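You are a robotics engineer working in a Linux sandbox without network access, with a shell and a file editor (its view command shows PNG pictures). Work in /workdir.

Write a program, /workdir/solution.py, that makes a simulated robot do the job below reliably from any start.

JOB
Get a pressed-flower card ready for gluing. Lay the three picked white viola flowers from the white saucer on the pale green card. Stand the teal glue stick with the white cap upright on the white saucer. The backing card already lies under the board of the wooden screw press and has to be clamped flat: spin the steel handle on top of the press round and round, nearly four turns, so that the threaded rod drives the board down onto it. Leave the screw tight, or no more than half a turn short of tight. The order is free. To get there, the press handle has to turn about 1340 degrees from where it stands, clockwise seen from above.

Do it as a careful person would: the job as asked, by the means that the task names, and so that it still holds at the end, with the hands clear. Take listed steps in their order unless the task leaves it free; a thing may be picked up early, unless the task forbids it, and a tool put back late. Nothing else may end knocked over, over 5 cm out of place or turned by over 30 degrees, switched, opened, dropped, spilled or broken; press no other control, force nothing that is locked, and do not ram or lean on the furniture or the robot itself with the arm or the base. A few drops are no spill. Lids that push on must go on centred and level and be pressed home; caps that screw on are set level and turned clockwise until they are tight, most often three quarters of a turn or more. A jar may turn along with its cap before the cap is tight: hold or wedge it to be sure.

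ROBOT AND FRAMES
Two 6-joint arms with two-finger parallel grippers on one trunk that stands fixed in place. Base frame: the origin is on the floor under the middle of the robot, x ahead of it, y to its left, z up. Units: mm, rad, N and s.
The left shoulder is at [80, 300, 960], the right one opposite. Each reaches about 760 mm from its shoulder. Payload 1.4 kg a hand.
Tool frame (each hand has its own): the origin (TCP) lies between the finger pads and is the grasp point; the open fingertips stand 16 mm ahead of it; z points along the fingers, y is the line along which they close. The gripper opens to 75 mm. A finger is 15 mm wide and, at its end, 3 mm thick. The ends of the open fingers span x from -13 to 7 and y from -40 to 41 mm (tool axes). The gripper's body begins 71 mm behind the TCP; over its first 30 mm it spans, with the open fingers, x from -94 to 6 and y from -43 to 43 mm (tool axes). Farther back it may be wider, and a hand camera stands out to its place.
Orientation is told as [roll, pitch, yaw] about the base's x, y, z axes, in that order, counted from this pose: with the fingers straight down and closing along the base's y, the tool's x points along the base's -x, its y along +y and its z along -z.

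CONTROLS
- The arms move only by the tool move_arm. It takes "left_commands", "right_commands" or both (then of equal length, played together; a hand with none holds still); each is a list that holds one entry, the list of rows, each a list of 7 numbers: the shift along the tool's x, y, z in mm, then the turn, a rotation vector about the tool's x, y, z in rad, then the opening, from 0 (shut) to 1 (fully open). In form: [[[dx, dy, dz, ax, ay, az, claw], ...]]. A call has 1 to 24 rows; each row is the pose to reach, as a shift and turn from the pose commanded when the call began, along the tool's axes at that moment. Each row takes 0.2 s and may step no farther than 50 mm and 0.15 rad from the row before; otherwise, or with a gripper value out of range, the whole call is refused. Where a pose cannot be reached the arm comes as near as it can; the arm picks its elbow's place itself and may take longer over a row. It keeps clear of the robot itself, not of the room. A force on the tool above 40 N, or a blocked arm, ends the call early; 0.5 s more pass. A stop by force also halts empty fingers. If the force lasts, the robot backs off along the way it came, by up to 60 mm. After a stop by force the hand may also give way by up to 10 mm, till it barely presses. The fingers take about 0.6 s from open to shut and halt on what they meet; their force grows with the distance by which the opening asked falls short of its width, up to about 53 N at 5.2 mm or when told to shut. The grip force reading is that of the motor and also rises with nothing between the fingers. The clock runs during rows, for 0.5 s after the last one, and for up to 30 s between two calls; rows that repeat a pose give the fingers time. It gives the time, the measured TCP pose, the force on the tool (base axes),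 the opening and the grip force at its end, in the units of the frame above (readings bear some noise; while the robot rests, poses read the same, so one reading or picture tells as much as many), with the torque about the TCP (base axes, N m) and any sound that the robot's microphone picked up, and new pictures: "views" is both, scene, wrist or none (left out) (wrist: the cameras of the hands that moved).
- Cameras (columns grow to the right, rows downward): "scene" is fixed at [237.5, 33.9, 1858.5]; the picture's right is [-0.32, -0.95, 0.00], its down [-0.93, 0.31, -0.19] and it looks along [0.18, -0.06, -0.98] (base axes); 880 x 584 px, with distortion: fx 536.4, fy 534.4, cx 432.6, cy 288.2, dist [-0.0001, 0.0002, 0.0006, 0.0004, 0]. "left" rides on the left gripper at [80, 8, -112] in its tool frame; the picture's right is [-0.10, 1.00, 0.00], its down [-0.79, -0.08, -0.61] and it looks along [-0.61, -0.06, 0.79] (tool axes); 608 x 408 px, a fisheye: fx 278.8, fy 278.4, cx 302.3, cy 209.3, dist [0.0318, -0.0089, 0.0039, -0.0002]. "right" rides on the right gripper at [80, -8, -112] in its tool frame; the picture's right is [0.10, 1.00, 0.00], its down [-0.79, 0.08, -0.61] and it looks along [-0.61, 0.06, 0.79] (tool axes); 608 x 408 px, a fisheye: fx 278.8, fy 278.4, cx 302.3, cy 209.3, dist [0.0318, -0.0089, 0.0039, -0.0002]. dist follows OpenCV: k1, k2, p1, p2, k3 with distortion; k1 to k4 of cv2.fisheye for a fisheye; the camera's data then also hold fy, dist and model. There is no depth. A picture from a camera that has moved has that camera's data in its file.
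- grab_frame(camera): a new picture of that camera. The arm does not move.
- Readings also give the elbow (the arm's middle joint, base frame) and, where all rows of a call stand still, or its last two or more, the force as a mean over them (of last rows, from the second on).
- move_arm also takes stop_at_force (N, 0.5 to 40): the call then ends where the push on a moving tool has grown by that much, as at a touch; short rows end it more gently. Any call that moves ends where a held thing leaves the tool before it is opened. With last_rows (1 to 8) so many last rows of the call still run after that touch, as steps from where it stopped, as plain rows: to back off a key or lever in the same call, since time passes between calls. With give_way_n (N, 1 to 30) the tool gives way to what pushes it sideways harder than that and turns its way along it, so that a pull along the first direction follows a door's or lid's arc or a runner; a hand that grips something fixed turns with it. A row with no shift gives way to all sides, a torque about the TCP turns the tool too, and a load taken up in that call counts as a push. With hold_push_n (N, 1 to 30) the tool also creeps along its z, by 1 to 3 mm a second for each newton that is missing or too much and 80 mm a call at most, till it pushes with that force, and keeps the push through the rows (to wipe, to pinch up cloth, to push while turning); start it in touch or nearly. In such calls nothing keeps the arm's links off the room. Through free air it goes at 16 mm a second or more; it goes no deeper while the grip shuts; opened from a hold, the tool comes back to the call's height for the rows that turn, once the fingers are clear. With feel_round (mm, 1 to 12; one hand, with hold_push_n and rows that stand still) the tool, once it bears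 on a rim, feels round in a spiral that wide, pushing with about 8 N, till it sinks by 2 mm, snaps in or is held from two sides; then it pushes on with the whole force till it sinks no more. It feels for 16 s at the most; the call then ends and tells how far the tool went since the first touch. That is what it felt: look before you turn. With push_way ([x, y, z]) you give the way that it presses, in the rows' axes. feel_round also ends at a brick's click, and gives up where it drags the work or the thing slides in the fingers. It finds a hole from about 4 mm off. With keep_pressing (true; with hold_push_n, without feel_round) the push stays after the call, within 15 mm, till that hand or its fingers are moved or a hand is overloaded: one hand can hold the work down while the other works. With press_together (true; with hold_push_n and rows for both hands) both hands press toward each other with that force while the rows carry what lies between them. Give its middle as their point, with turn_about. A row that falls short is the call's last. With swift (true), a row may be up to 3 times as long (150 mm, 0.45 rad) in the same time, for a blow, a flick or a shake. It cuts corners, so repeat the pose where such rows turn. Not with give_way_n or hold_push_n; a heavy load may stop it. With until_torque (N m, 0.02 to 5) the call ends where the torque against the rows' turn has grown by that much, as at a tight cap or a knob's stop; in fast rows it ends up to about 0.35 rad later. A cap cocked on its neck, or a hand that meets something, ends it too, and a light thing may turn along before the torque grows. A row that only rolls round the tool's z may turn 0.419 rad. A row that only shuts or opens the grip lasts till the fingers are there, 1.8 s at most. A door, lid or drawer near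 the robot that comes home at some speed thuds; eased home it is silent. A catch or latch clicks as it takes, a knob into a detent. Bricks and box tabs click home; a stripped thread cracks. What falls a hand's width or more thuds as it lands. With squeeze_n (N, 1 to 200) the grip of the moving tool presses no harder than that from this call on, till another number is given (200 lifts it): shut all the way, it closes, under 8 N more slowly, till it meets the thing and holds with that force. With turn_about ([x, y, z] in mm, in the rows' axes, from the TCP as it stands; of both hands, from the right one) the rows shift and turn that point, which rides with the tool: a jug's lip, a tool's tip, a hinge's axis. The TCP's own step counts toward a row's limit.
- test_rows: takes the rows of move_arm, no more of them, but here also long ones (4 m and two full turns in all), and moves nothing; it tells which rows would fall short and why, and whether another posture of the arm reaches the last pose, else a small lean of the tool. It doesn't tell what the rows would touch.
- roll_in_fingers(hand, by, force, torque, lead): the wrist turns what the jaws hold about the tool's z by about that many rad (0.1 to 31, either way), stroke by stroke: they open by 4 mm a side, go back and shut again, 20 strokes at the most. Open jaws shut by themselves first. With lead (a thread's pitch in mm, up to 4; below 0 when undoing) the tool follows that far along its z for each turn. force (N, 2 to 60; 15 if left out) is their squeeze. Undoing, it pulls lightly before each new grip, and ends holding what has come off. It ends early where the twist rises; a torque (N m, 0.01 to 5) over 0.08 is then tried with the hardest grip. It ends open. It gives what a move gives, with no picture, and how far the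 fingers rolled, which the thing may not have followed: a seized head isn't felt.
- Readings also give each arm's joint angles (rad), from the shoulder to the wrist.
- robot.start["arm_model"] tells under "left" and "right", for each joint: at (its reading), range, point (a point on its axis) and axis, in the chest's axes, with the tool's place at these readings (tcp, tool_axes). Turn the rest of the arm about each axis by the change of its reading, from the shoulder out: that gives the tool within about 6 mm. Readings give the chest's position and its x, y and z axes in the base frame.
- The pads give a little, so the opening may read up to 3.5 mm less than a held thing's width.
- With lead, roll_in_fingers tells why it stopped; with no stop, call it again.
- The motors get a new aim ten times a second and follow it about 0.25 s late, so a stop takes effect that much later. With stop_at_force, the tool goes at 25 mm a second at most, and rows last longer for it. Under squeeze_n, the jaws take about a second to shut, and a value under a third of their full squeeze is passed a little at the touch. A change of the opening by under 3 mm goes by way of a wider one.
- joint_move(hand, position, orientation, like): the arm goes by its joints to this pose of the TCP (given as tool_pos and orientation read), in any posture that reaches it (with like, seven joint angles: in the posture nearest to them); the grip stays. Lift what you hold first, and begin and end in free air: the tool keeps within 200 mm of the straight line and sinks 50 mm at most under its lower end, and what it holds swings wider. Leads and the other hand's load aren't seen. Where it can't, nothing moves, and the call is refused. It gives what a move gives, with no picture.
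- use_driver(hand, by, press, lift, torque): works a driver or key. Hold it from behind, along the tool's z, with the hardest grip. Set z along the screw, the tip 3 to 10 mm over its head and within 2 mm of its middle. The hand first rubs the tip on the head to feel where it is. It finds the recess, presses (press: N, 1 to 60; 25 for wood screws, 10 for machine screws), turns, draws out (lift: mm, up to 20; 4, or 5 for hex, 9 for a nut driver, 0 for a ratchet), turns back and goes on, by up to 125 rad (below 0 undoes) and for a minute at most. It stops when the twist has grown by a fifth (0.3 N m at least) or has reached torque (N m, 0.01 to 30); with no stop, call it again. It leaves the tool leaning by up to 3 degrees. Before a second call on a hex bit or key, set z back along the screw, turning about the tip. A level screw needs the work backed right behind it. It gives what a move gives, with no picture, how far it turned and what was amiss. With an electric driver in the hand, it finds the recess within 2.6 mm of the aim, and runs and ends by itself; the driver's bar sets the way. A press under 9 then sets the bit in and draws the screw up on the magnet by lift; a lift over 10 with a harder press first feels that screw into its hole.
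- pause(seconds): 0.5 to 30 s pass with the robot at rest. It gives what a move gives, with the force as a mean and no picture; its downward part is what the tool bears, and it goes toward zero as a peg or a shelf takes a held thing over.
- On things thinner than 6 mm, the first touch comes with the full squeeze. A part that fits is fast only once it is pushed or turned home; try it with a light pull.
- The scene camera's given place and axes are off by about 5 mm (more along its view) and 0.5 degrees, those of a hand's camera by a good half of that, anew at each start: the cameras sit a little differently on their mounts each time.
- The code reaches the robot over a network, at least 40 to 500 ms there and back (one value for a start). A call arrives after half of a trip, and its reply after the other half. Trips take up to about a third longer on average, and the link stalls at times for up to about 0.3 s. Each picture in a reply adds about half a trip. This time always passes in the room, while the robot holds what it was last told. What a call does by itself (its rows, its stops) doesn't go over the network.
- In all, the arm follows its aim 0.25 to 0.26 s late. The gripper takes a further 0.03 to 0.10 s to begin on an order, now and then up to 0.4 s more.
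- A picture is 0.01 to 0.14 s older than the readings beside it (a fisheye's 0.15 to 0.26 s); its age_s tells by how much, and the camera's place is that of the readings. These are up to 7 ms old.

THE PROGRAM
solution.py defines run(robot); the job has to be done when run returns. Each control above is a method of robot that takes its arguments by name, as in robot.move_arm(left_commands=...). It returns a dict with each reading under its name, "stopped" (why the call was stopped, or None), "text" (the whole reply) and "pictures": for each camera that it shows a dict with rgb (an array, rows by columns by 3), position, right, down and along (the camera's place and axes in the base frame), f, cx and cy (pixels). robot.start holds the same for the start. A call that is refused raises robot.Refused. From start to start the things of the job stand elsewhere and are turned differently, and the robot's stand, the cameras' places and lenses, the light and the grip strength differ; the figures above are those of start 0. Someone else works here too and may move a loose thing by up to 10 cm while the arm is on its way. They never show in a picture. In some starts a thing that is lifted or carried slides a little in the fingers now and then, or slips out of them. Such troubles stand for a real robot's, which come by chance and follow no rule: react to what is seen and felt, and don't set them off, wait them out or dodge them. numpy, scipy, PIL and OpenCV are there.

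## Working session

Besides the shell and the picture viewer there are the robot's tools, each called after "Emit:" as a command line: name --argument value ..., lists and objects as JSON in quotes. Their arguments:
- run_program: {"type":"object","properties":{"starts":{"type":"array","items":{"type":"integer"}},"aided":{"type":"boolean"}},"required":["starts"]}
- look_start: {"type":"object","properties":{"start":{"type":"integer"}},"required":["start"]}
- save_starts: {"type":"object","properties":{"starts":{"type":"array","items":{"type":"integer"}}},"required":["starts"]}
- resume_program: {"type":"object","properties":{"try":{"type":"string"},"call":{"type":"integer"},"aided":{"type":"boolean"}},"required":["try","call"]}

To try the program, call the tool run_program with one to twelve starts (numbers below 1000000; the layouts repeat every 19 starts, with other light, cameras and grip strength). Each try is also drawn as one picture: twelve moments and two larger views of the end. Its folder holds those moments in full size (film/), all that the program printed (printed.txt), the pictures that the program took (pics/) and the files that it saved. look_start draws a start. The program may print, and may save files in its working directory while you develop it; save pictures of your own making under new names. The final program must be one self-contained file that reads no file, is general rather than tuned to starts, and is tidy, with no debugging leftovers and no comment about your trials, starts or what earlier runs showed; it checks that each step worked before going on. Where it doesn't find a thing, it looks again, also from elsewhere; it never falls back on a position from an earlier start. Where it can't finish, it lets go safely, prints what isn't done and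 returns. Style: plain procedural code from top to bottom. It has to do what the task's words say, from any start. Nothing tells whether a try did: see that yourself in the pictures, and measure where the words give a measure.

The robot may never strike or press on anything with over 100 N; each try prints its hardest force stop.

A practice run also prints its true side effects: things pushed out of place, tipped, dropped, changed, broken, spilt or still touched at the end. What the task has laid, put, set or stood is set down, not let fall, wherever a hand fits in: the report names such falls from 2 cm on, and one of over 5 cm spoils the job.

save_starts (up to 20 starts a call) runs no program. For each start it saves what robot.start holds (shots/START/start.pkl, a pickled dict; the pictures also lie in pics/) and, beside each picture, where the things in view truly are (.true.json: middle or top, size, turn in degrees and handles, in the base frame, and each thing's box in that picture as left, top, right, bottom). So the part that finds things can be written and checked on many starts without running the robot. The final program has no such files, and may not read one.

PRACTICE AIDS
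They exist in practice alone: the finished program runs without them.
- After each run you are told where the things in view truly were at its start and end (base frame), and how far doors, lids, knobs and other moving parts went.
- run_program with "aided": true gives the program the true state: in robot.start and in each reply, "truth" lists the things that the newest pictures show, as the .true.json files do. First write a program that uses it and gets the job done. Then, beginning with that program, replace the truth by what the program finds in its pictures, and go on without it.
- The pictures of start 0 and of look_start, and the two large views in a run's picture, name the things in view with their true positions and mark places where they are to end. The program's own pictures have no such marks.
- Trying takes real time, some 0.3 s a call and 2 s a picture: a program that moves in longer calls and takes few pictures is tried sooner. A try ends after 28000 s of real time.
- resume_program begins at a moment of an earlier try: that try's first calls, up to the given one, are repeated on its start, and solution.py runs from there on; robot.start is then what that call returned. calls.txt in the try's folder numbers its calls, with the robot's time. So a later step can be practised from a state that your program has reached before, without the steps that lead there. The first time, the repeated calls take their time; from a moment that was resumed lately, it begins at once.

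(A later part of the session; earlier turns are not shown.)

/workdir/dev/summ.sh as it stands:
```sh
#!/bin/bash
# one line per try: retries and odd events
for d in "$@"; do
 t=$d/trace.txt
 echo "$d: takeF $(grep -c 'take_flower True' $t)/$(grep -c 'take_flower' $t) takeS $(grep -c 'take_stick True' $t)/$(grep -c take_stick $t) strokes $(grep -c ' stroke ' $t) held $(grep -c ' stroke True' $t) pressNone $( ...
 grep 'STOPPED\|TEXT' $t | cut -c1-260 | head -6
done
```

Emit:
run_program --starts '[5,6,7,8,9,10]' --aided true

```text
start 5: the program ran to its end; ended at 373 s after 243 calls; force stops 0; side effects: none; picture: runs/010_start5/film.png
truly, at the start (base frame, mm): picked viola flower middle [301.0, 166.0, 769.0], turned 135.0 degrees; green mount board top [460.0, 6.0, 761.0], turned -136.0 degrees; picked viola flower middle [308.0, 124.0, 769.0], turned 135.0 degrees; picked viola flower middle [343.0, 159.0, 769.0], turned 135.0 degrees; glue stick middle [276.0, 7.0, 802.0], turned 135.0 degrees; saucer middle [318.0, 148.0, 770.0], turned 135.0 degrees; press handle middle [577.0, -139.0, 981.0], turned to 1080.0 degrees (shut 0.0, open 2520.0); pencil with a grey lead middle [347.0, 389.0, 833.0], turned -87.0 degrees; pencil with a green lead middle [381.0, 405.0, 838.0], turned 18.0 degrees; pencil with a brown lead middle [334.0, 390.0, 834.0], turned -121.0 degrees; pencil with a violet lead middle [390.0, 421.0, 842.0], turned -23.0 degrees; eight-b graphite pencil middle [316.0, 398.0, 842.0], turned -95.0 degrees; pencil with a sky blue lead middle [392.0, 429.0, 843.0], turned -4.0 degrees; charcoal pencil middle [308.0, 405.0, 847.0], turned 57.0 degrees; pencil with a yellow lead middle [326.0, 412.0, 821.0], turned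 -99.0 degrees; pencil with a light blue lead middle [379.0, 439.0, 827.0], turned 32.0 degrees
truly, at the end (base frame, mm): picked viola flower middle [434.0, -33.0, 764.0], turned 150.0 degrees; green mount board top [457.0, 6.0, 761.0], turned -136.0 degrees; picked viola flower middle [498.0, 17.0, 764.0], turned 160.0 degrees; picked viola flower middle [444.0, 14.0, 764.0], turned 131.0 degrees; glue stick middle [317.0, 152.0, 808.0], turned 156.0 degrees; saucer middle [319.0, 148.0, 770.0], turned 136.0 degrees; press handle middle [573.0, -146.0, 942.0], turned to 2485.8 degrees (shut 0.0, open 2520.0); pencil with a green lead middle [381.0, 405.0, 838.0], turned 18.0 degrees; pencil with a grey lead middle [347.0, 389.0, 833.0], turned -87.0 degrees; pencil with a violet lead middle [390.0, 421.0, 842.0], turned -23.0 degrees; pencil with a brown lead middle [334.0, 390.0, 834.0], turned -121.0 degrees; charcoal pencil middle [308.0, 405.0, 847.0], turned 57.0 degrees; pencil with a sky blue lead middle [392.0, 429.0, 843.0], turned -4.0 degrees; eight-b graphite pencil middle [316.0, 398.0, 842.0], turned -95.0 degrees; pencil with a light blue lead middle [379.0, 439.0, 827.0], turned 32.0 degrees; pencil with an orange lead middle [370.0, 439.0, 826.0], turned 36.0 degrees
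truly, parts that move: press handle turns from 0 (shut) to 2520 (open) degrees: 1080 at the start, 1080 to 2485.8 on the way, 2485.8 at the end; press platen slides from 0 (shut) to 70 (open) mm: 32.4 at the start, 32.4 to 69 on the way, 69 at the end
The press handle has been turned by 1405 degrees.

start 6: the program ran to its end; ended at 419 s after 241 calls; force stops 0; side effects: none; picture: runs/010_start6/film.png
truly, at the start (base frame, mm): picked viola flower middle [336.0, 202.0, 769.0], turned 135.0 degrees; green mount board top [480.0, 64.0, 761.0], turned 134.0 degrees; picked viola flower middle [343.0, 159.0, 769.0], turned 135.0 degrees; picked viola flower middle [378.0, 194.0, 769.0], turned 135.0 degrees; glue stick middle [311.0, 42.0, 802.0], turned 135.0 degrees; saucer middle [354.0, 184.0, 770.0], turned 135.0 degrees; press handle middle [613.0, -103.0, 981.0], turned to 1080.0 degrees (shut 0.0, open 2520.0); pencil with a grey lead middle [383.0, 424.0, 833.0], turned -87.0 degrees; pencil with a brown lead middle [369.0, 425.0, 834.0], turned -121.0 degrees; eight-b graphite pencil middle [351.0, 434.0, 842.0], turned -95.0 degrees; pencil with a green lead middle [416.0, 440.0, 838.0], turned 18.0 degrees; charcoal pencil middle [344.0, 440.0, 847.0], turned 57.0 degrees; pencil with a violet lead middle [425.0, 456.0, 842.0], turned -23.0 degrees; pencil with a yellow lead middle [361.0, 447.0, 821.0], turned -99.0 degrees; pencil with a slate grey lead middle [345.0, 453.0, 844.0], turned -122.0 degrees; four-b graphite pencil middle [337.0, 453.0, 844.0], turned -159.0 degrees
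truly, at the end (base frame, mm): picked viola flower middle [468.0, 51.0, 764.0], turned 57.0 degrees; green mount board top [476.0, 62.0, 761.0], turned 134.0 degrees; picked viola flower middle [517.0, 46.0, 764.0], turned 164.0 degrees; picked viola flower middle [457.0, 100.0, 764.0], turned 84.0 degrees; glue stick middle [346.0, 188.0, 808.0], turned 160.0 degrees; saucer middle [352.0, 184.0, 770.0], turned 135.0 degrees; press handle middle [609.0, -111.0, 942.0], turned to 2485.8 degrees (shut 0.0, open 2520.0); glue stick cap middle [346.0, 188.0, 847.0], turned 160.0 degrees; pencil with a grey lead middle [383.0, 424.0, 833.0], turned -87.0 degrees; pencil with a brown lead middle [369.0, 425.0, 834.0], turned -121.0 degrees; eight-b graphite pencil middle [351.0, 434.0, 842.0], turned -95.0 degrees; pencil with a green lead middle [416.0, 440.0, 838.0], turned 18.0 degrees; pencil with a violet lead middle [425.0, 456.0, 842.0], turned -23.0 degrees; pencil with a sky blue lead middle [428.0, 464.0, 843.0], turned -4.0 degrees; two-b graphite pencil middle [334.0, 469.0, 847.0], turned 1.0 degrees; pencil with a yellow lead middle [361.0, 447.0, 821.0], turned -99.0 degrees
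truly, parts that move: press handle turns from 0 (shut) to 2520 (open) degrees: 1080 at the start, 1080 to 2485.8 on the way, 2485.8 at the end; press platen slides from 0 (shut) to 70 (open) mm: 30 at the start, 30 to 69 on the way, 69 at the end
The press handle has been turned by 1405 degrees.

start 7: the program ran to its end; ended at 403 s after 247 calls; force stops 0; side effects: none; picture: runs/010_start7/film.png
truly, at the start (base frame, mm): picked viola flower middle [407.0, 202.0, 769.0], turned 135.0 degrees; green mount board top [521.0, 26.0, 761.0], turned -164.0 degrees; picked viola flower middle [414.0, 159.0, 769.0], turned 135.0 degrees; picked viola flower middle [449.0, 194.0, 769.0], turned 135.0 degrees; glue stick middle [382.0, 42.0, 802.0], turned 135.0 degrees; saucer middle [424.0, 184.0, 770.0], turned 135.0 degrees; press handle middle [683.0, -103.0, 981.0], turned to 1080.0 degrees (shut 0.0, open 2520.0); charcoal pencil middle [414.0, 440.0, 847.0], turned 57.0 degrees; eight-b graphite pencil middle [422.0, 434.0, 842.0], turned -95.0 degrees; pencil with a brown lead middle [440.0, 425.0, 834.0], turned -121.0 degrees; pencil with a grey lead middle [453.0, 424.0, 833.0], turned -87.0 degrees; four-b graphite pencil middle [408.0, 453.0, 844.0], turned -159.0 degrees; pencil with a slate grey lead middle [416.0, 453.0, 844.0], turned -122.0 degrees; ebony graphite pencil middle [405.0, 461.0, 850.0], turned -171.0 degrees; pencil with a yellow lead middle [432.0, 447.0, 821.0], turned -99.0 degrees; two-b graphite pencil middle [405.0, 469.0, 847.0], turned 1.0 degrees
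truly, at the end (base frame, mm): picked viola flower middle [512.0, 43.0, 764.0], turned 79.0 degrees; green mount board top [522.0, 27.0, 761.0], turned -164.0 degrees; picked viola flower middle [563.0, 20.0, 764.0], turned -136.0 degrees; picked viola flower middle [489.0, 2.0, 764.0], turned 66.0 degrees; glue stick middle [427.0, 182.0, 808.0], turned 156.0 degrees; saucer middle [425.0, 181.0, 770.0], turned 133.0 degrees; press handle middle [680.0, -111.0, 942.0], turned to 2485.9 degrees (shut 0.0, open 2520.0); glue stick cap middle [427.0, 182.0, 847.0], turned 156.0 degrees; charcoal pencil middle [414.0, 440.0, 847.0], turned 57.0 degrees; eight-b graphite pencil middle [422.0, 434.0, 842.0], turned -95.0 degrees; pencil with a brown lead middle [440.0, 425.0, 834.0], turned -121.0 degrees; pencil with a grey lead middle [453.0, 424.0, 833.0], turned -87.0 degrees; four-b graphite pencil middle [408.0, 453.0, 844.0], turned -159.0 degrees; pencil with a slate grey lead middle [416.0, 453.0, 844.0], turned -122.0 degrees; ebony graphite pencil middle [405.0, 461.0, 850.0], turned -171.0 degrees; two-b graphite pencil middle [405.0, 469.0, 847.0], turned 1.0 degrees
truly, parts that move: press handle turns from 0 (shut) to 2520 (open) degrees: 1080 at the start, 1080 to 2485.9 on the way, 2485.9 at the end; press platen slides from 0 (shut) to 70 (open) mm: 30 at the start, 30 to 69.1 on the way, 69.1 at the end
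The press handle has been turned by 1405 degrees.

start 8: the program ran to its end; ended at 412 s after 266 calls; force stops 0; side effects: none; picture: runs/010_start8/film.png
truly, at the start (base frame, mm): picked viola flower middle [301.0, 166.0, 769.0], turned 135.0 degrees; green mount board top [381.0, -50.0, 761.0], turned -118.0 degrees; picked viola flower middle [308.0, 124.0, 769.0], turned 135.0 degrees; picked viola flower middle [343.0, 159.0, 769.0], turned 135.0 degrees; glue stick middle [276.0, 7.0, 802.0], turned 135.0 degrees; saucer middle [318.0, 148.0, 770.0], turned 135.0 degrees; press handle middle [577.0, -139.0, 981.0], turned to 1080.0 degrees (shut 0.0, open 2520.0); pencil with a grey lead middle [347.0, 389.0, 833.0], turned -87.0 degrees; pencil with a green lead middle [381.0, 405.0, 838.0], turned 18.0 degrees; pencil with a brown lead middle [334.0, 390.0, 834.0], turned -121.0 degrees; pencil with a violet lead middle [390.0, 421.0, 842.0], turned -23.0 degrees; eight-b graphite pencil middle [316.0, 398.0, 842.0], turned -95.0 degrees; pencil with a sky blue lead middle [392.0, 429.0, 843.0], turned -4.0 degrees; charcoal pencil middle [308.0, 405.0, 847.0], turned 57.0 degrees; pencil with a yellow lead middle [326.0, 412.0, 821.0], turned -99.0 degrees; pencil with a light blue lead middle [379.0, 439.0, 827.0], turned 32.0 degrees
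truly, at the end (base frame, mm): picked viola flower middle [366.0, -42.0, 764.0], turned 98.0 degrees; green mount board top [384.0, -49.0, 761.0], turned -118.0 degrees; picked viola flower middle [424.0, -29.0, 764.0], turned -104.0 degrees; picked viola flower middle [381.0, -87.0, 764.0], turned 48.0 degrees; glue stick middle [322.0, 152.0, 808.0], turned 160.0 degrees; saucer middle [322.0, 151.0, 770.0], turned 132.0 degrees; press handle middle [573.0, -146.0, 942.0], turned to 2485.5 degrees (shut 0.0, open 2520.0); pencil with a green lead middle [381.0, 405.0, 838.0], turned 18.0 degrees; pencil with a grey lead middle [347.0, 389.0, 833.0], turned -87.0 degrees; pencil with a brown lead middle [334.0, 390.0, 834.0], turned -121.0 degrees; pencil with a violet lead middle [390.0, 421.0, 842.0], turned -23.0 degrees; charcoal pencil middle [308.0, 405.0, 847.0], turned 57.0 degrees; eight-b graphite pencil middle [316.0, 398.0, 842.0], turned -95.0 degrees; pencil with a sky blue lead middle [392.0, 429.0, 843.0], turned -4.0 degrees; pencil with a slate grey lead middle [310.0, 418.0, 844.0], turned -122.0 degrees; glue stick cap middle [322.0, 152.0, 847.0], turned 160.0 degrees
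truly, parts that move: press handle turns from 0 (shut) to 2520 (open) degrees: 1080 at the start, 1080 to 2485.5 on the way, 2485.5 at the end; press platen slides from 0 (shut) to 70 (open) mm: 32.6 at the start, 32.6 to 69 on the way, 69 at the end
The press handle has been turned by 1405 degrees.

start 9: the program ran to its end; ended at 375 s after 235 calls; force stops 0; side effects: none; picture: runs/010_start9/film.png
truly, at the start (base frame, mm): picked viola flower middle [371.0, 237.0, 769.0], turned 135.0 degrees; green mount board top [494.0, 107.0, 761.0], turned 38.0 degrees; picked viola flower middle [378.0, 194.0, 769.0], turned 135.0 degrees; picked viola flower middle [414.0, 230.0, 769.0], turned 135.0 degrees; glue stick middle [346.0, 78.0, 802.0], turned 135.0 degrees; saucer middle [389.0, 219.0, 770.0], turned 135.0 degrees; press handle middle [648.0, -68.0, 981.0], turned to 1080.0 degrees (shut 0.0, open 2520.0); pencil with a brown lead middle [404.0, 461.0, 834.0], turned -121.0 degrees; pencil with a grey lead middle [418.0, 460.0, 833.0], turned -87.0 degrees; eight-b graphite pencil middle [387.0, 469.0, 842.0], turned -95.0 degrees; charcoal pencil middle [379.0, 476.0, 847.0], turned 57.0 degrees; pencil with a green lead middle [452.0, 475.0, 838.0], turned 18.0 degrees; four-b graphite pencil middle [372.0, 488.0, 844.0], turned -159.0 degrees; pencil with a slate grey lead middle [380.0, 489.0, 844.0], turned -122.0 degrees; pencil with a yellow lead middle [397.0, 483.0, 821.0], turned -99.0 degrees; ebony graphite pencil middle [370.0, 496.0, 850.0], turned -171.0 degrees
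truly, at the end (base frame, mm): picked viola flower middle [483.0, 123.0, 764.0], turned -140.0 degrees; green mount board top [493.0, 112.0, 761.0], turned 38.0 degrees; picked viola flower middle [534.0, 120.0, 764.0], turned -138.0 degrees; picked viola flower middle [472.0, 77.0, 764.0], turned 77.0 degrees; glue stick middle [390.0, 219.0, 808.0], turned 159.0 degrees; saucer middle [388.0, 219.0, 770.0], turned 136.0 degrees; press handle middle [644.0, -75.0, 942.0], turned to 2486.5 degrees (shut 0.0, open 2520.0); glue stick cap middle [390.0, 219.0, 847.0], turned 159.0 degrees; charcoal pencil middle [379.0, 476.0, 847.0], turned 57.0 degrees; pencil with a brown lead middle [404.0, 461.0, 834.0], turned -121.0 degrees; pencil with a grey lead middle [418.0, 460.0, 833.0], turned -87.0 degrees; eight-b graphite pencil middle [387.0, 469.0, 842.0], turned -95.0 degrees; pencil with a green lead middle [452.0, 475.0, 838.0], turned 18.0 degrees; four-b graphite pencil middle [372.0, 488.0, 844.0], turned -159.0 degrees; pencil with a slate grey lead middle [380.0, 489.0, 844.0], turned -122.0 degrees; ebony graphite pencil middle [370.0, 496.0, 850.0], turned -171.0 degrees
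truly, parts that move: press handle turns from 0 (shut) to 2520 (open) degrees: 1080 at the start, 1080 to 2486.5 on the way, 2486.5 at the end; press platen slides from 0 (shut) to 70 (open) mm: 30 at the start, 30 to 69.1 on the way, 69.1 at the end
The press handle has been turned by 1406 degrees.

start 10: the program ran to its end; ended at 435 s after 248 calls; force stops 0; side effects: none; picture: runs/010_start10/film.png
truly, at the start (base frame, mm): picked viola flower middle [371.0, 166.0, 769.0], turned 135.0 degrees; green mount board top [491.0, 7.0, 761.0], turned 33.0 degrees; picked viola flower middle [378.0, 124.0, 769.0], turned 135.0 degrees; picked viola flower middle [414.0, 159.0, 769.0], turned 135.0 degrees; glue stick middle [346.0, 7.0, 802.0], turned 135.0 degrees; saucer middle [389.0, 148.0, 770.0], turned 135.0 degrees; press handle middle [648.0, -139.0, 981.0], turned to 1080.0 degrees (shut 0.0, open 2520.0); pencil with a brown lead middle [404.0, 390.0, 834.0], turned -121.0 degrees; pencil with a grey lead middle [418.0, 389.0, 833.0], turned -87.0 degrees; eight-b graphite pencil middle [387.0, 398.0, 842.0], turned -95.0 degrees; charcoal pencil middle [379.0, 405.0, 847.0], turned 57.0 degrees; pencil with a green lead middle [452.0, 405.0, 838.0], turned 18.0 degrees; four-b graphite pencil middle [372.0, 417.0, 844.0], turned -159.0 degrees; pencil with a slate grey lead middle [380.0, 418.0, 844.0], turned -122.0 degrees; pencil with a yellow lead middle [397.0, 412.0, 821.0], turned -99.0 degrees; ebony graphite pencil middle [370.0, 425.0, 850.0], turned -171.0 degrees
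truly, at the end (base frame, mm): picked viola flower middle [477.0, 22.0, 764.0], turned 114.0 degrees; green mount board top [489.0, 9.0, 761.0], turned 33.0 degrees; picked viola flower middle [530.0, 13.0, 764.0], turned -157.0 degrees; picked viola flower middle [468.0, -25.0, 764.0], turned 28.0 degrees; glue stick middle [389.0, 150.0, 808.0], turned 156.0 degrees; saucer middle [389.0, 148.0, 770.0], turned 135.0 degrees; press handle middle [644.0, -146.0, 942.0], turned to 2485.4 degrees (shut 0.0, open 2520.0); charcoal pencil middle [379.0, 405.0, 847.0], turned 57.0 degrees; eight-b graphite pencil middle [387.0, 398.0, 842.0], turned -95.0 degrees; pencil with a brown lead middle [404.0, 390.0, 834.0], turned -121.0 degrees; pencil with a grey lead middle [418.0, 389.0, 833.0], turned -87.0 degrees; four-b graphite pencil middle [372.0, 417.0, 844.0], turned -159.0 degrees; pencil with a slate grey lead middle [380.0, 418.0, 844.0], turned -122.0 degrees; ebony graphite pencil middle [370.0, 425.0, 850.0], turned -171.0 degrees; pencil with a green lead middle [452.0, 405.0, 838.0], turned 18.0 degrees; pencil with a violet lead middle [461.0, 421.0, 842.0], turned -23.0 degrees
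truly, parts that move: press handle turns from 0 (shut) to 2520 (open) degrees: 1080 at the start, 1080 to 2485.4 on the way, 2485.4 at the end; press platen slides from 0 (shut) to 70 (open) mm: 32.4 at the start, 32.4 to 69 on the way, 69 at the end
The press handle has been turned by 1406 degrees.
```

```bash
cd /workdir/runs && ../dev/summ.sh 010_*; grep -h 'refind_press\|find_press\|find_knob\| stroke \|watch_handle' 010_start8/trace.txt | cut -c1-160 | head -50
```

```text
010_start10: takeF 3/4 takeS 1/1 strokes 9 held 1 pressNone 0 saucerNone 7 cardNone 0 stop 0 text 0 | The press handle has been turned by 1406 degrees. 
010_start5: takeF 3/3 takeS 1/1 strokes 9 held 1 pressNone 0 saucerNone 1 cardNone 0 stop 0 text 0 | The press handle has been turned by 1405 degrees. 
010_start6: takeF 3/3 takeS 1/1 strokes 9 held 1 pressNone 0 saucerNone 7 cardNone 1 stop 0 text 0 | The press handle has been turned by 1405 degrees. 
010_start7: takeF 3/4 takeS 1/1 strokes 9 held 1 pressNone 0 saucerNone 7 cardNone 0 stop 0 text 0 | The press handle has been turned by 1405 degrees. 
010_start8: takeF 3/4 takeS 1/1 strokes 9 held 1 pressNone 0 saucerNone 0 cardNone 0 stop 0 text 0 | The press handle has been turned by 1405 degrees. 
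010_start9: takeF 3/3 takeS 1/1 strokes 9 held 1 pressNone 0 saucerNone 4 cardNone 0 stop 0 text 0 | The press handle has been turned by 1406 degrees. 
   5.7 find_press {'pose': [586.892, -154.652, 2.355], 'error': [-1.29, -0.0, 0.001], 'share': 0.55, 'extent': 0.41} 
   9.5 refind_press {'pose': [586.803, -136.014, 2.42], 'error': [-4.466, 0.02, 0.03], 'share': 0.91, 'extent': 0.68} 
   9.5 find_knob 2.41 
   9.5 watch_handle [[591.03, -148.557, 2.355], 2.34] tips [ 403.6 -204.8 1064.1] w 75.0
  23.5 stroke False tips [ 573.6 -102.6 1062.7] w 0.0
  27.1 refind_press {'pose': [587.251, -137.491, 2.416], 'error': [-4.93, 0.022, 0.028], 'share': 0.93, 'extent': 0.65} 
  27.1 find_knob 0.79 
  27.1 watch_handle [[590.79, -148.876, 2.355], 0.72] tips [ 410.6 -198.9 1069.1] w 74.5
  43.9 stroke False tips [ 573.3 -104.1 1057.9] w 0.0
  47.6 refind_press {'pose': [587.229, -137.411, 2.416], 'error': [-4.804, 0.022, 0.028], 'share': 0.92, 'extent': 0.65} 
  47.6 find_knob 3.93 
  47.6 watch_handle [[590.802, -148.806, 2.355], 3.87] tips [ 410.7 -199.3 1070.1] w 75.0
  64.4 stroke False tips [ 574.1 -103.7 1053.9] w 0.0
  68.0 refind_press {'pose': [587.331, -138.124, 2.415], 'error': [-4.839, 0.022, 0.028], 'share': 0.9, 'extent': 0.63} 
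  68.0 find_knob 0.79 
  68.0 watch_handle [[590.74, -149.279, 2.355], 0.73] tips [ 411.5 -198.2 1070.6] w 75.0
  84.8 stroke False tips [ 570.8 -103.8 1046.5] w 0.0
  88.5 refind_press {'pose': [587.733, -138.522, 2.414], 'error': [-5.006, 0.022, 0.028], 'share': 0.91, 'extent': 0.64} 
  88.5 find_knob 3.93 
  88.5 watch_handle [[591.189, -149.51, 2.355], 3.87] tips [ 411.5 -200.3 1070.2] w 75.0
 105.3 stroke False tips [ 570.  -103.5 1041.2] w 0.0
 109.0 refind_press {'pose': [587.376, -137.804, 2.414], 'error': [-4.781, 0.023, 0.029], 'share': 0.92, 'extent': 0.66} 
 109.0 find_knob 0.79 
 109.0 watch_handle [[590.917, -148.855, 2.355], 0.73] tips [ 410.2 -201.  1069.6] w 75.0
 125.9 stroke False tips [ 570.6 -102.3 1037.4] w 0.0
 129.6 refind_press {'pose': [587.873, -138.364, 2.413], 'error': [-5.099, 0.022, 0.026], 'share': 0.89, 'extent': 0.62} 
 129.6 find_knob 3.93 
 129.6 watch_handle [[591.368, -149.37, 2.355], 3.87] tips [ 410.7 -201.  1068.8] w 74.5
 146.6 stroke False tips [ 572.9 -103.1 1037.6] w 0.0
 150.2 refind_press {'pose': [587.154, -138.444, 2.414], 'error': [-4.872, 0.021, 0.029], 'share': 0.92, 'extent': 0.65} 
 150.2 find_knob 0.8 
 150.2 watch_handle [[590.711, -149.493, 2.355], 0.74] tips [ 411.5 -201.4 1068.4] w 75.0
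 167.1 stroke False tips [ 570.8 -103.2 1036.4] w 0.0
 170.8 refind_press {'pose': [587.496, -138.383, 2.415], 'error': [-4.953, 0.021, 0.028], 'share': 0.86, 'extent': 0.61} 
 170.8 find_knob 3.93 
 170.8 watch_handle [[591.073, -149.85, 2.355], 3.87] tips [ 409.  -200.6 1070.4] w 74.8
 191.2 stroke True tips [ 506.1 -195.  1037.1] w 0.0
 194.3 refind_press {'pose': [586.173, -136.148, 2.416], 'error': [-5.068, 0.022, 0.03], 'share': 0.9, 'extent': 0.63} 
 194.3 find_knob 3.02 
 194.3 watch_handle [[589.947, -147.715, 2.355], 2.96] tips [ 408.7 -200.8 1067.9] w 74.5
```

View /workdir/runs/010_start8/film.png

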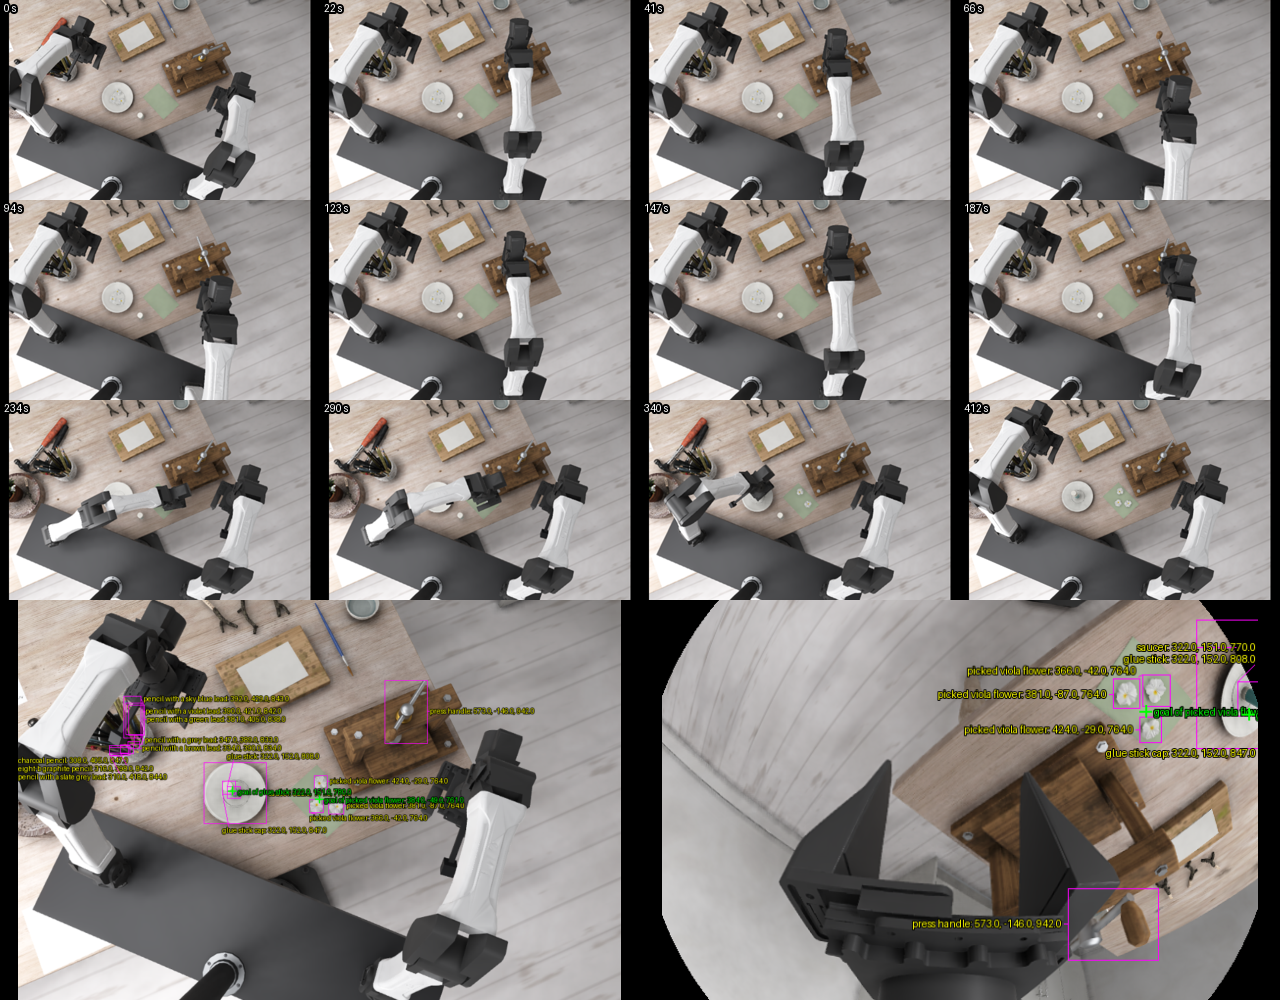

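```bash
cd /workdir/runs && for s in 7 8 10; do echo == $s; grep -B22 -A0 'take_flower False' 010_start$s/trace.txt | grep -v 'true press\|true glue\|true green\|true beech' | cut -c1-190; done
```

```text
== 7
 298.5       true mount board card [521.0, 26.0, 761.0] -161.0 0 
 298.5 find_saucer {'pose': [427.9, 184.6], 'error': [-1.371, -0.064, -0.05], 'share': 1.0, 'extent': 1.0} 
 298.5 find_stick {'foot': [377.5, 51.0, 760.5], 'axis': [0.0, 0.0, 1.0], 'match': 0.94} 
 298.5 find_flowers [[414.1, 205.3, 770.0]] 
 298.5 plan_flower {'worth': 12.01, 'flower': [414.1, 205.3, 770.0], 'local': [0.0, 16.0], 'heading': -0.96, 'lean': 0.45} tips [407.5 187.3 879.1] w 74.5
 301.5     send l cmd [405.4 188.5 898.4] off [-0.7 -0.2 -1.9] tips [407.  187.2 879.3] F [3.9, -0.6, 0.8] w 46.6
 304.0     send l cmd [410.6 210.3 818.2] off [ 1.5 -0.9  4.2] tips [415.8 204.5 806.2] F [0.2, 0.3, 1.9] w 46.6
 304.0 PIC left
 304.0       true picked viola flower [419.0, 172.0, 769.0] 133.0 0 
 304.0       true picked viola flower [562.0, 20.0, 764.0] -136.0 0 
 304.0       true picked viola flower [488.0, 1.0, 764.0] 66.0 0 
 304.0       true saucer [425.0, 182.0, 770.0] 133.0 0 
 304.0       true mount board card [521.0, 26.0, 761.0] -161.0 0 
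 304.0 find_saucer {'pose': [427.7, 182.7], 'error': [4.165, -0.057, -0.034], 'share': 1.0, 'extent': 0.76} 
 304.0 find_stick {'foot': [378.5, 52.9, 760.5], 'axis': [0.0, 0.0, 1.0], 'match': 0.97} 
 304.0 find_flowers [[420.8, 183.7, 770.0]] 
 304.0 take_flower False tips [415.5 204.6 811.7] w 46.6
== 8
 297.1       true saucer [319.0, 148.0, 770.0] 135.0 0 
 297.1       true mount board card [381.0, -50.0, 761.0] -115.0 0 
 297.1 find_saucer {'pose': [321.8, 159.6], 'error': [-0.536, -0.043, -0.093], 'share': 1.0, 'extent': 0.82} 
 297.1 find_stick {'foot': [279.0, 23.2, 760.5], 'axis': [0.0, 0.0, 1.0], 'match': 0.97} 
 297.1 find_flowers [[306.1, 178.6, 770.0]] 
 298.6     send l cmd [305.1 179.6 801.8] off [2.7 1.  1.8] tips [308.9 179.7 787.1] F [1.6, 1.0, 2.9] w 47.0
 299.4     send l cmd [303.5 179.  797.8] off [2.  0.3 2.2] tips [306.6 178.4 783.5] F [-0.1, 1.0, 1.6] w 47.0
 300.3     send l cmd [303.2 179.1 793.8] off [1.8 0.6 1.1] tips [306.1 178.8 778.4] F [0.9, -0.2, 1.7] w 47.0
 301.1     send l cmd [303.2 178.9 791.3] off [ 2.3 -0.   1.7] tips [306.6 178.  776.5] F [0.6, 0.7, 0.1] w 47.0
 302.0     send l cmd [302.9 179.3 788.8] off [ 2.3 -0.2  1.6] tips [306.3 178.2 773.9] F [0.6, 0.3, 2.4] w 47.0
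 302.8     send l cmd [302.9 179.3 786.3] off [1.7 0.1 1.3] tips [305.7 178.5 771.1] F [2.1, -1.0, 0.5] w 47.0
 303.6     send l cmd [302.9 179.3 783.8] off [ 2.6 -0.4  2.6] tips [306.6 178.  769.9] F [-0.1, 0.3, 2.3] w 47.0
 304.4     send l cmd [302.9 179.3 781.3] off [ 3.1 -0.7  3.1] tips [307.2 177.7 767.9] F [-0.4, 0.9, 2.6] w 47.0
 305.3     send l cmd [302.9 179.3 778.8] off [ 2.8 -0.6  3.2] tips [306.8 177.8 765.5] F [0.7, 0.1, 3.4] w 47.0
 306.1     send l cmd [302.9 179.3 776.3] off [ 2.8 -0.7  5.7] tips [306.8 177.7 765.5] F [1.8, 0.5, 4.8] w 47.0
 306.9     send l cmd [302.9 179.3 773.8] off [ 2.8 -0.6  8.1] tips [306.8 177.8 765.4] F [-0.5, 0.4, 8.4] w 46.8
 307.7     send l cmd [302.9 179.3 776.7] off [ 2.9 -0.6  5.3] tips [306.9 177.8 765.5] F [-1.0, 0.3, 4.7] w 46.8
 307.7 sink True tips [306.9 177.8 765.5] w 46.8 goal [306.1 178.6 769.3]
 311.5     send l cmd [302.9 179.3 776.7] off [ 4.9 -0.6  4.9] tips [309.1 177.7 765.1] F [0.2, -0.5, 4.0] w 0.0
 311.5 take_flower False tips [309.1 177.7 765.1] w 0.0
== 10
 317.7       true mount board card [488.0, 7.0, 761.0] 36.0 0 
 317.7 find_saucer {'pose': [389.6, 147.8], 'error': [-3.573, 0.053, -0.025], 'share': 1.0, 'extent': 1.0} 
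 317.7 find_stick {'foot': [349.8, 7.6, 760.5], 'axis': [0.0, 0.0, 1.0], 'match': 0.95} 
 317.7 find_flowers [[374.0, 166.8, 770.0]] 
 317.7 plan_flower {'worth': 12.8, 'flower': [374.0, 166.8, 770.0], 'local': [0.0, 16.0], 'heading': -0.92, 'lean': 0.15} tips [367.  155.2 882.6] w 74.6
 321.1     send l cmd [364.8 157.7 904.1] off [-0.3 -1.  -2.2] tips [366.4 155.9 882.4] F [2.2, -0.5, 0.3] w 46.7
 323.4     send l cmd [373.1 167.9 821.5] off [ 2.2 -0.7  5.5] tips [376.3 166.  807.5] F [0.1, 0.1, 3.0] w 46.7
 323.4 PIC left
 323.4       true picked viola flower [396.0, 148.0, 769.0] 134.0 0 
 323.4       true picked viola flower [528.0, 12.0, 764.0] -157.0 0 
 323.4       true picked viola flower [467.0, -26.0, 764.0] 28.0 0 
 323.4       true saucer [389.0, 148.0, 770.0] 135.0 0 
 323.4       true mount board card [488.0, 7.0, 761.0] 36.0 0 
 323.4 find_saucer {'pose': [387.6, 147.3], 'error': [-1.196, 0.053, -0.024], 'share': 1.0, 'extent': 0.77} 
 323.4 find_stick {'foot': [348.0, 10.2, 760.5], 'axis': [0.0, 0.0, 1.0], 'match': 0.96} 
 323.4 find_flowers [[387.4, 155.7, 770.0], [471.5, -26.1, 764.5]] 
 323.4 take_flower False tips [376.3 166.  809.8] w 46.7
```

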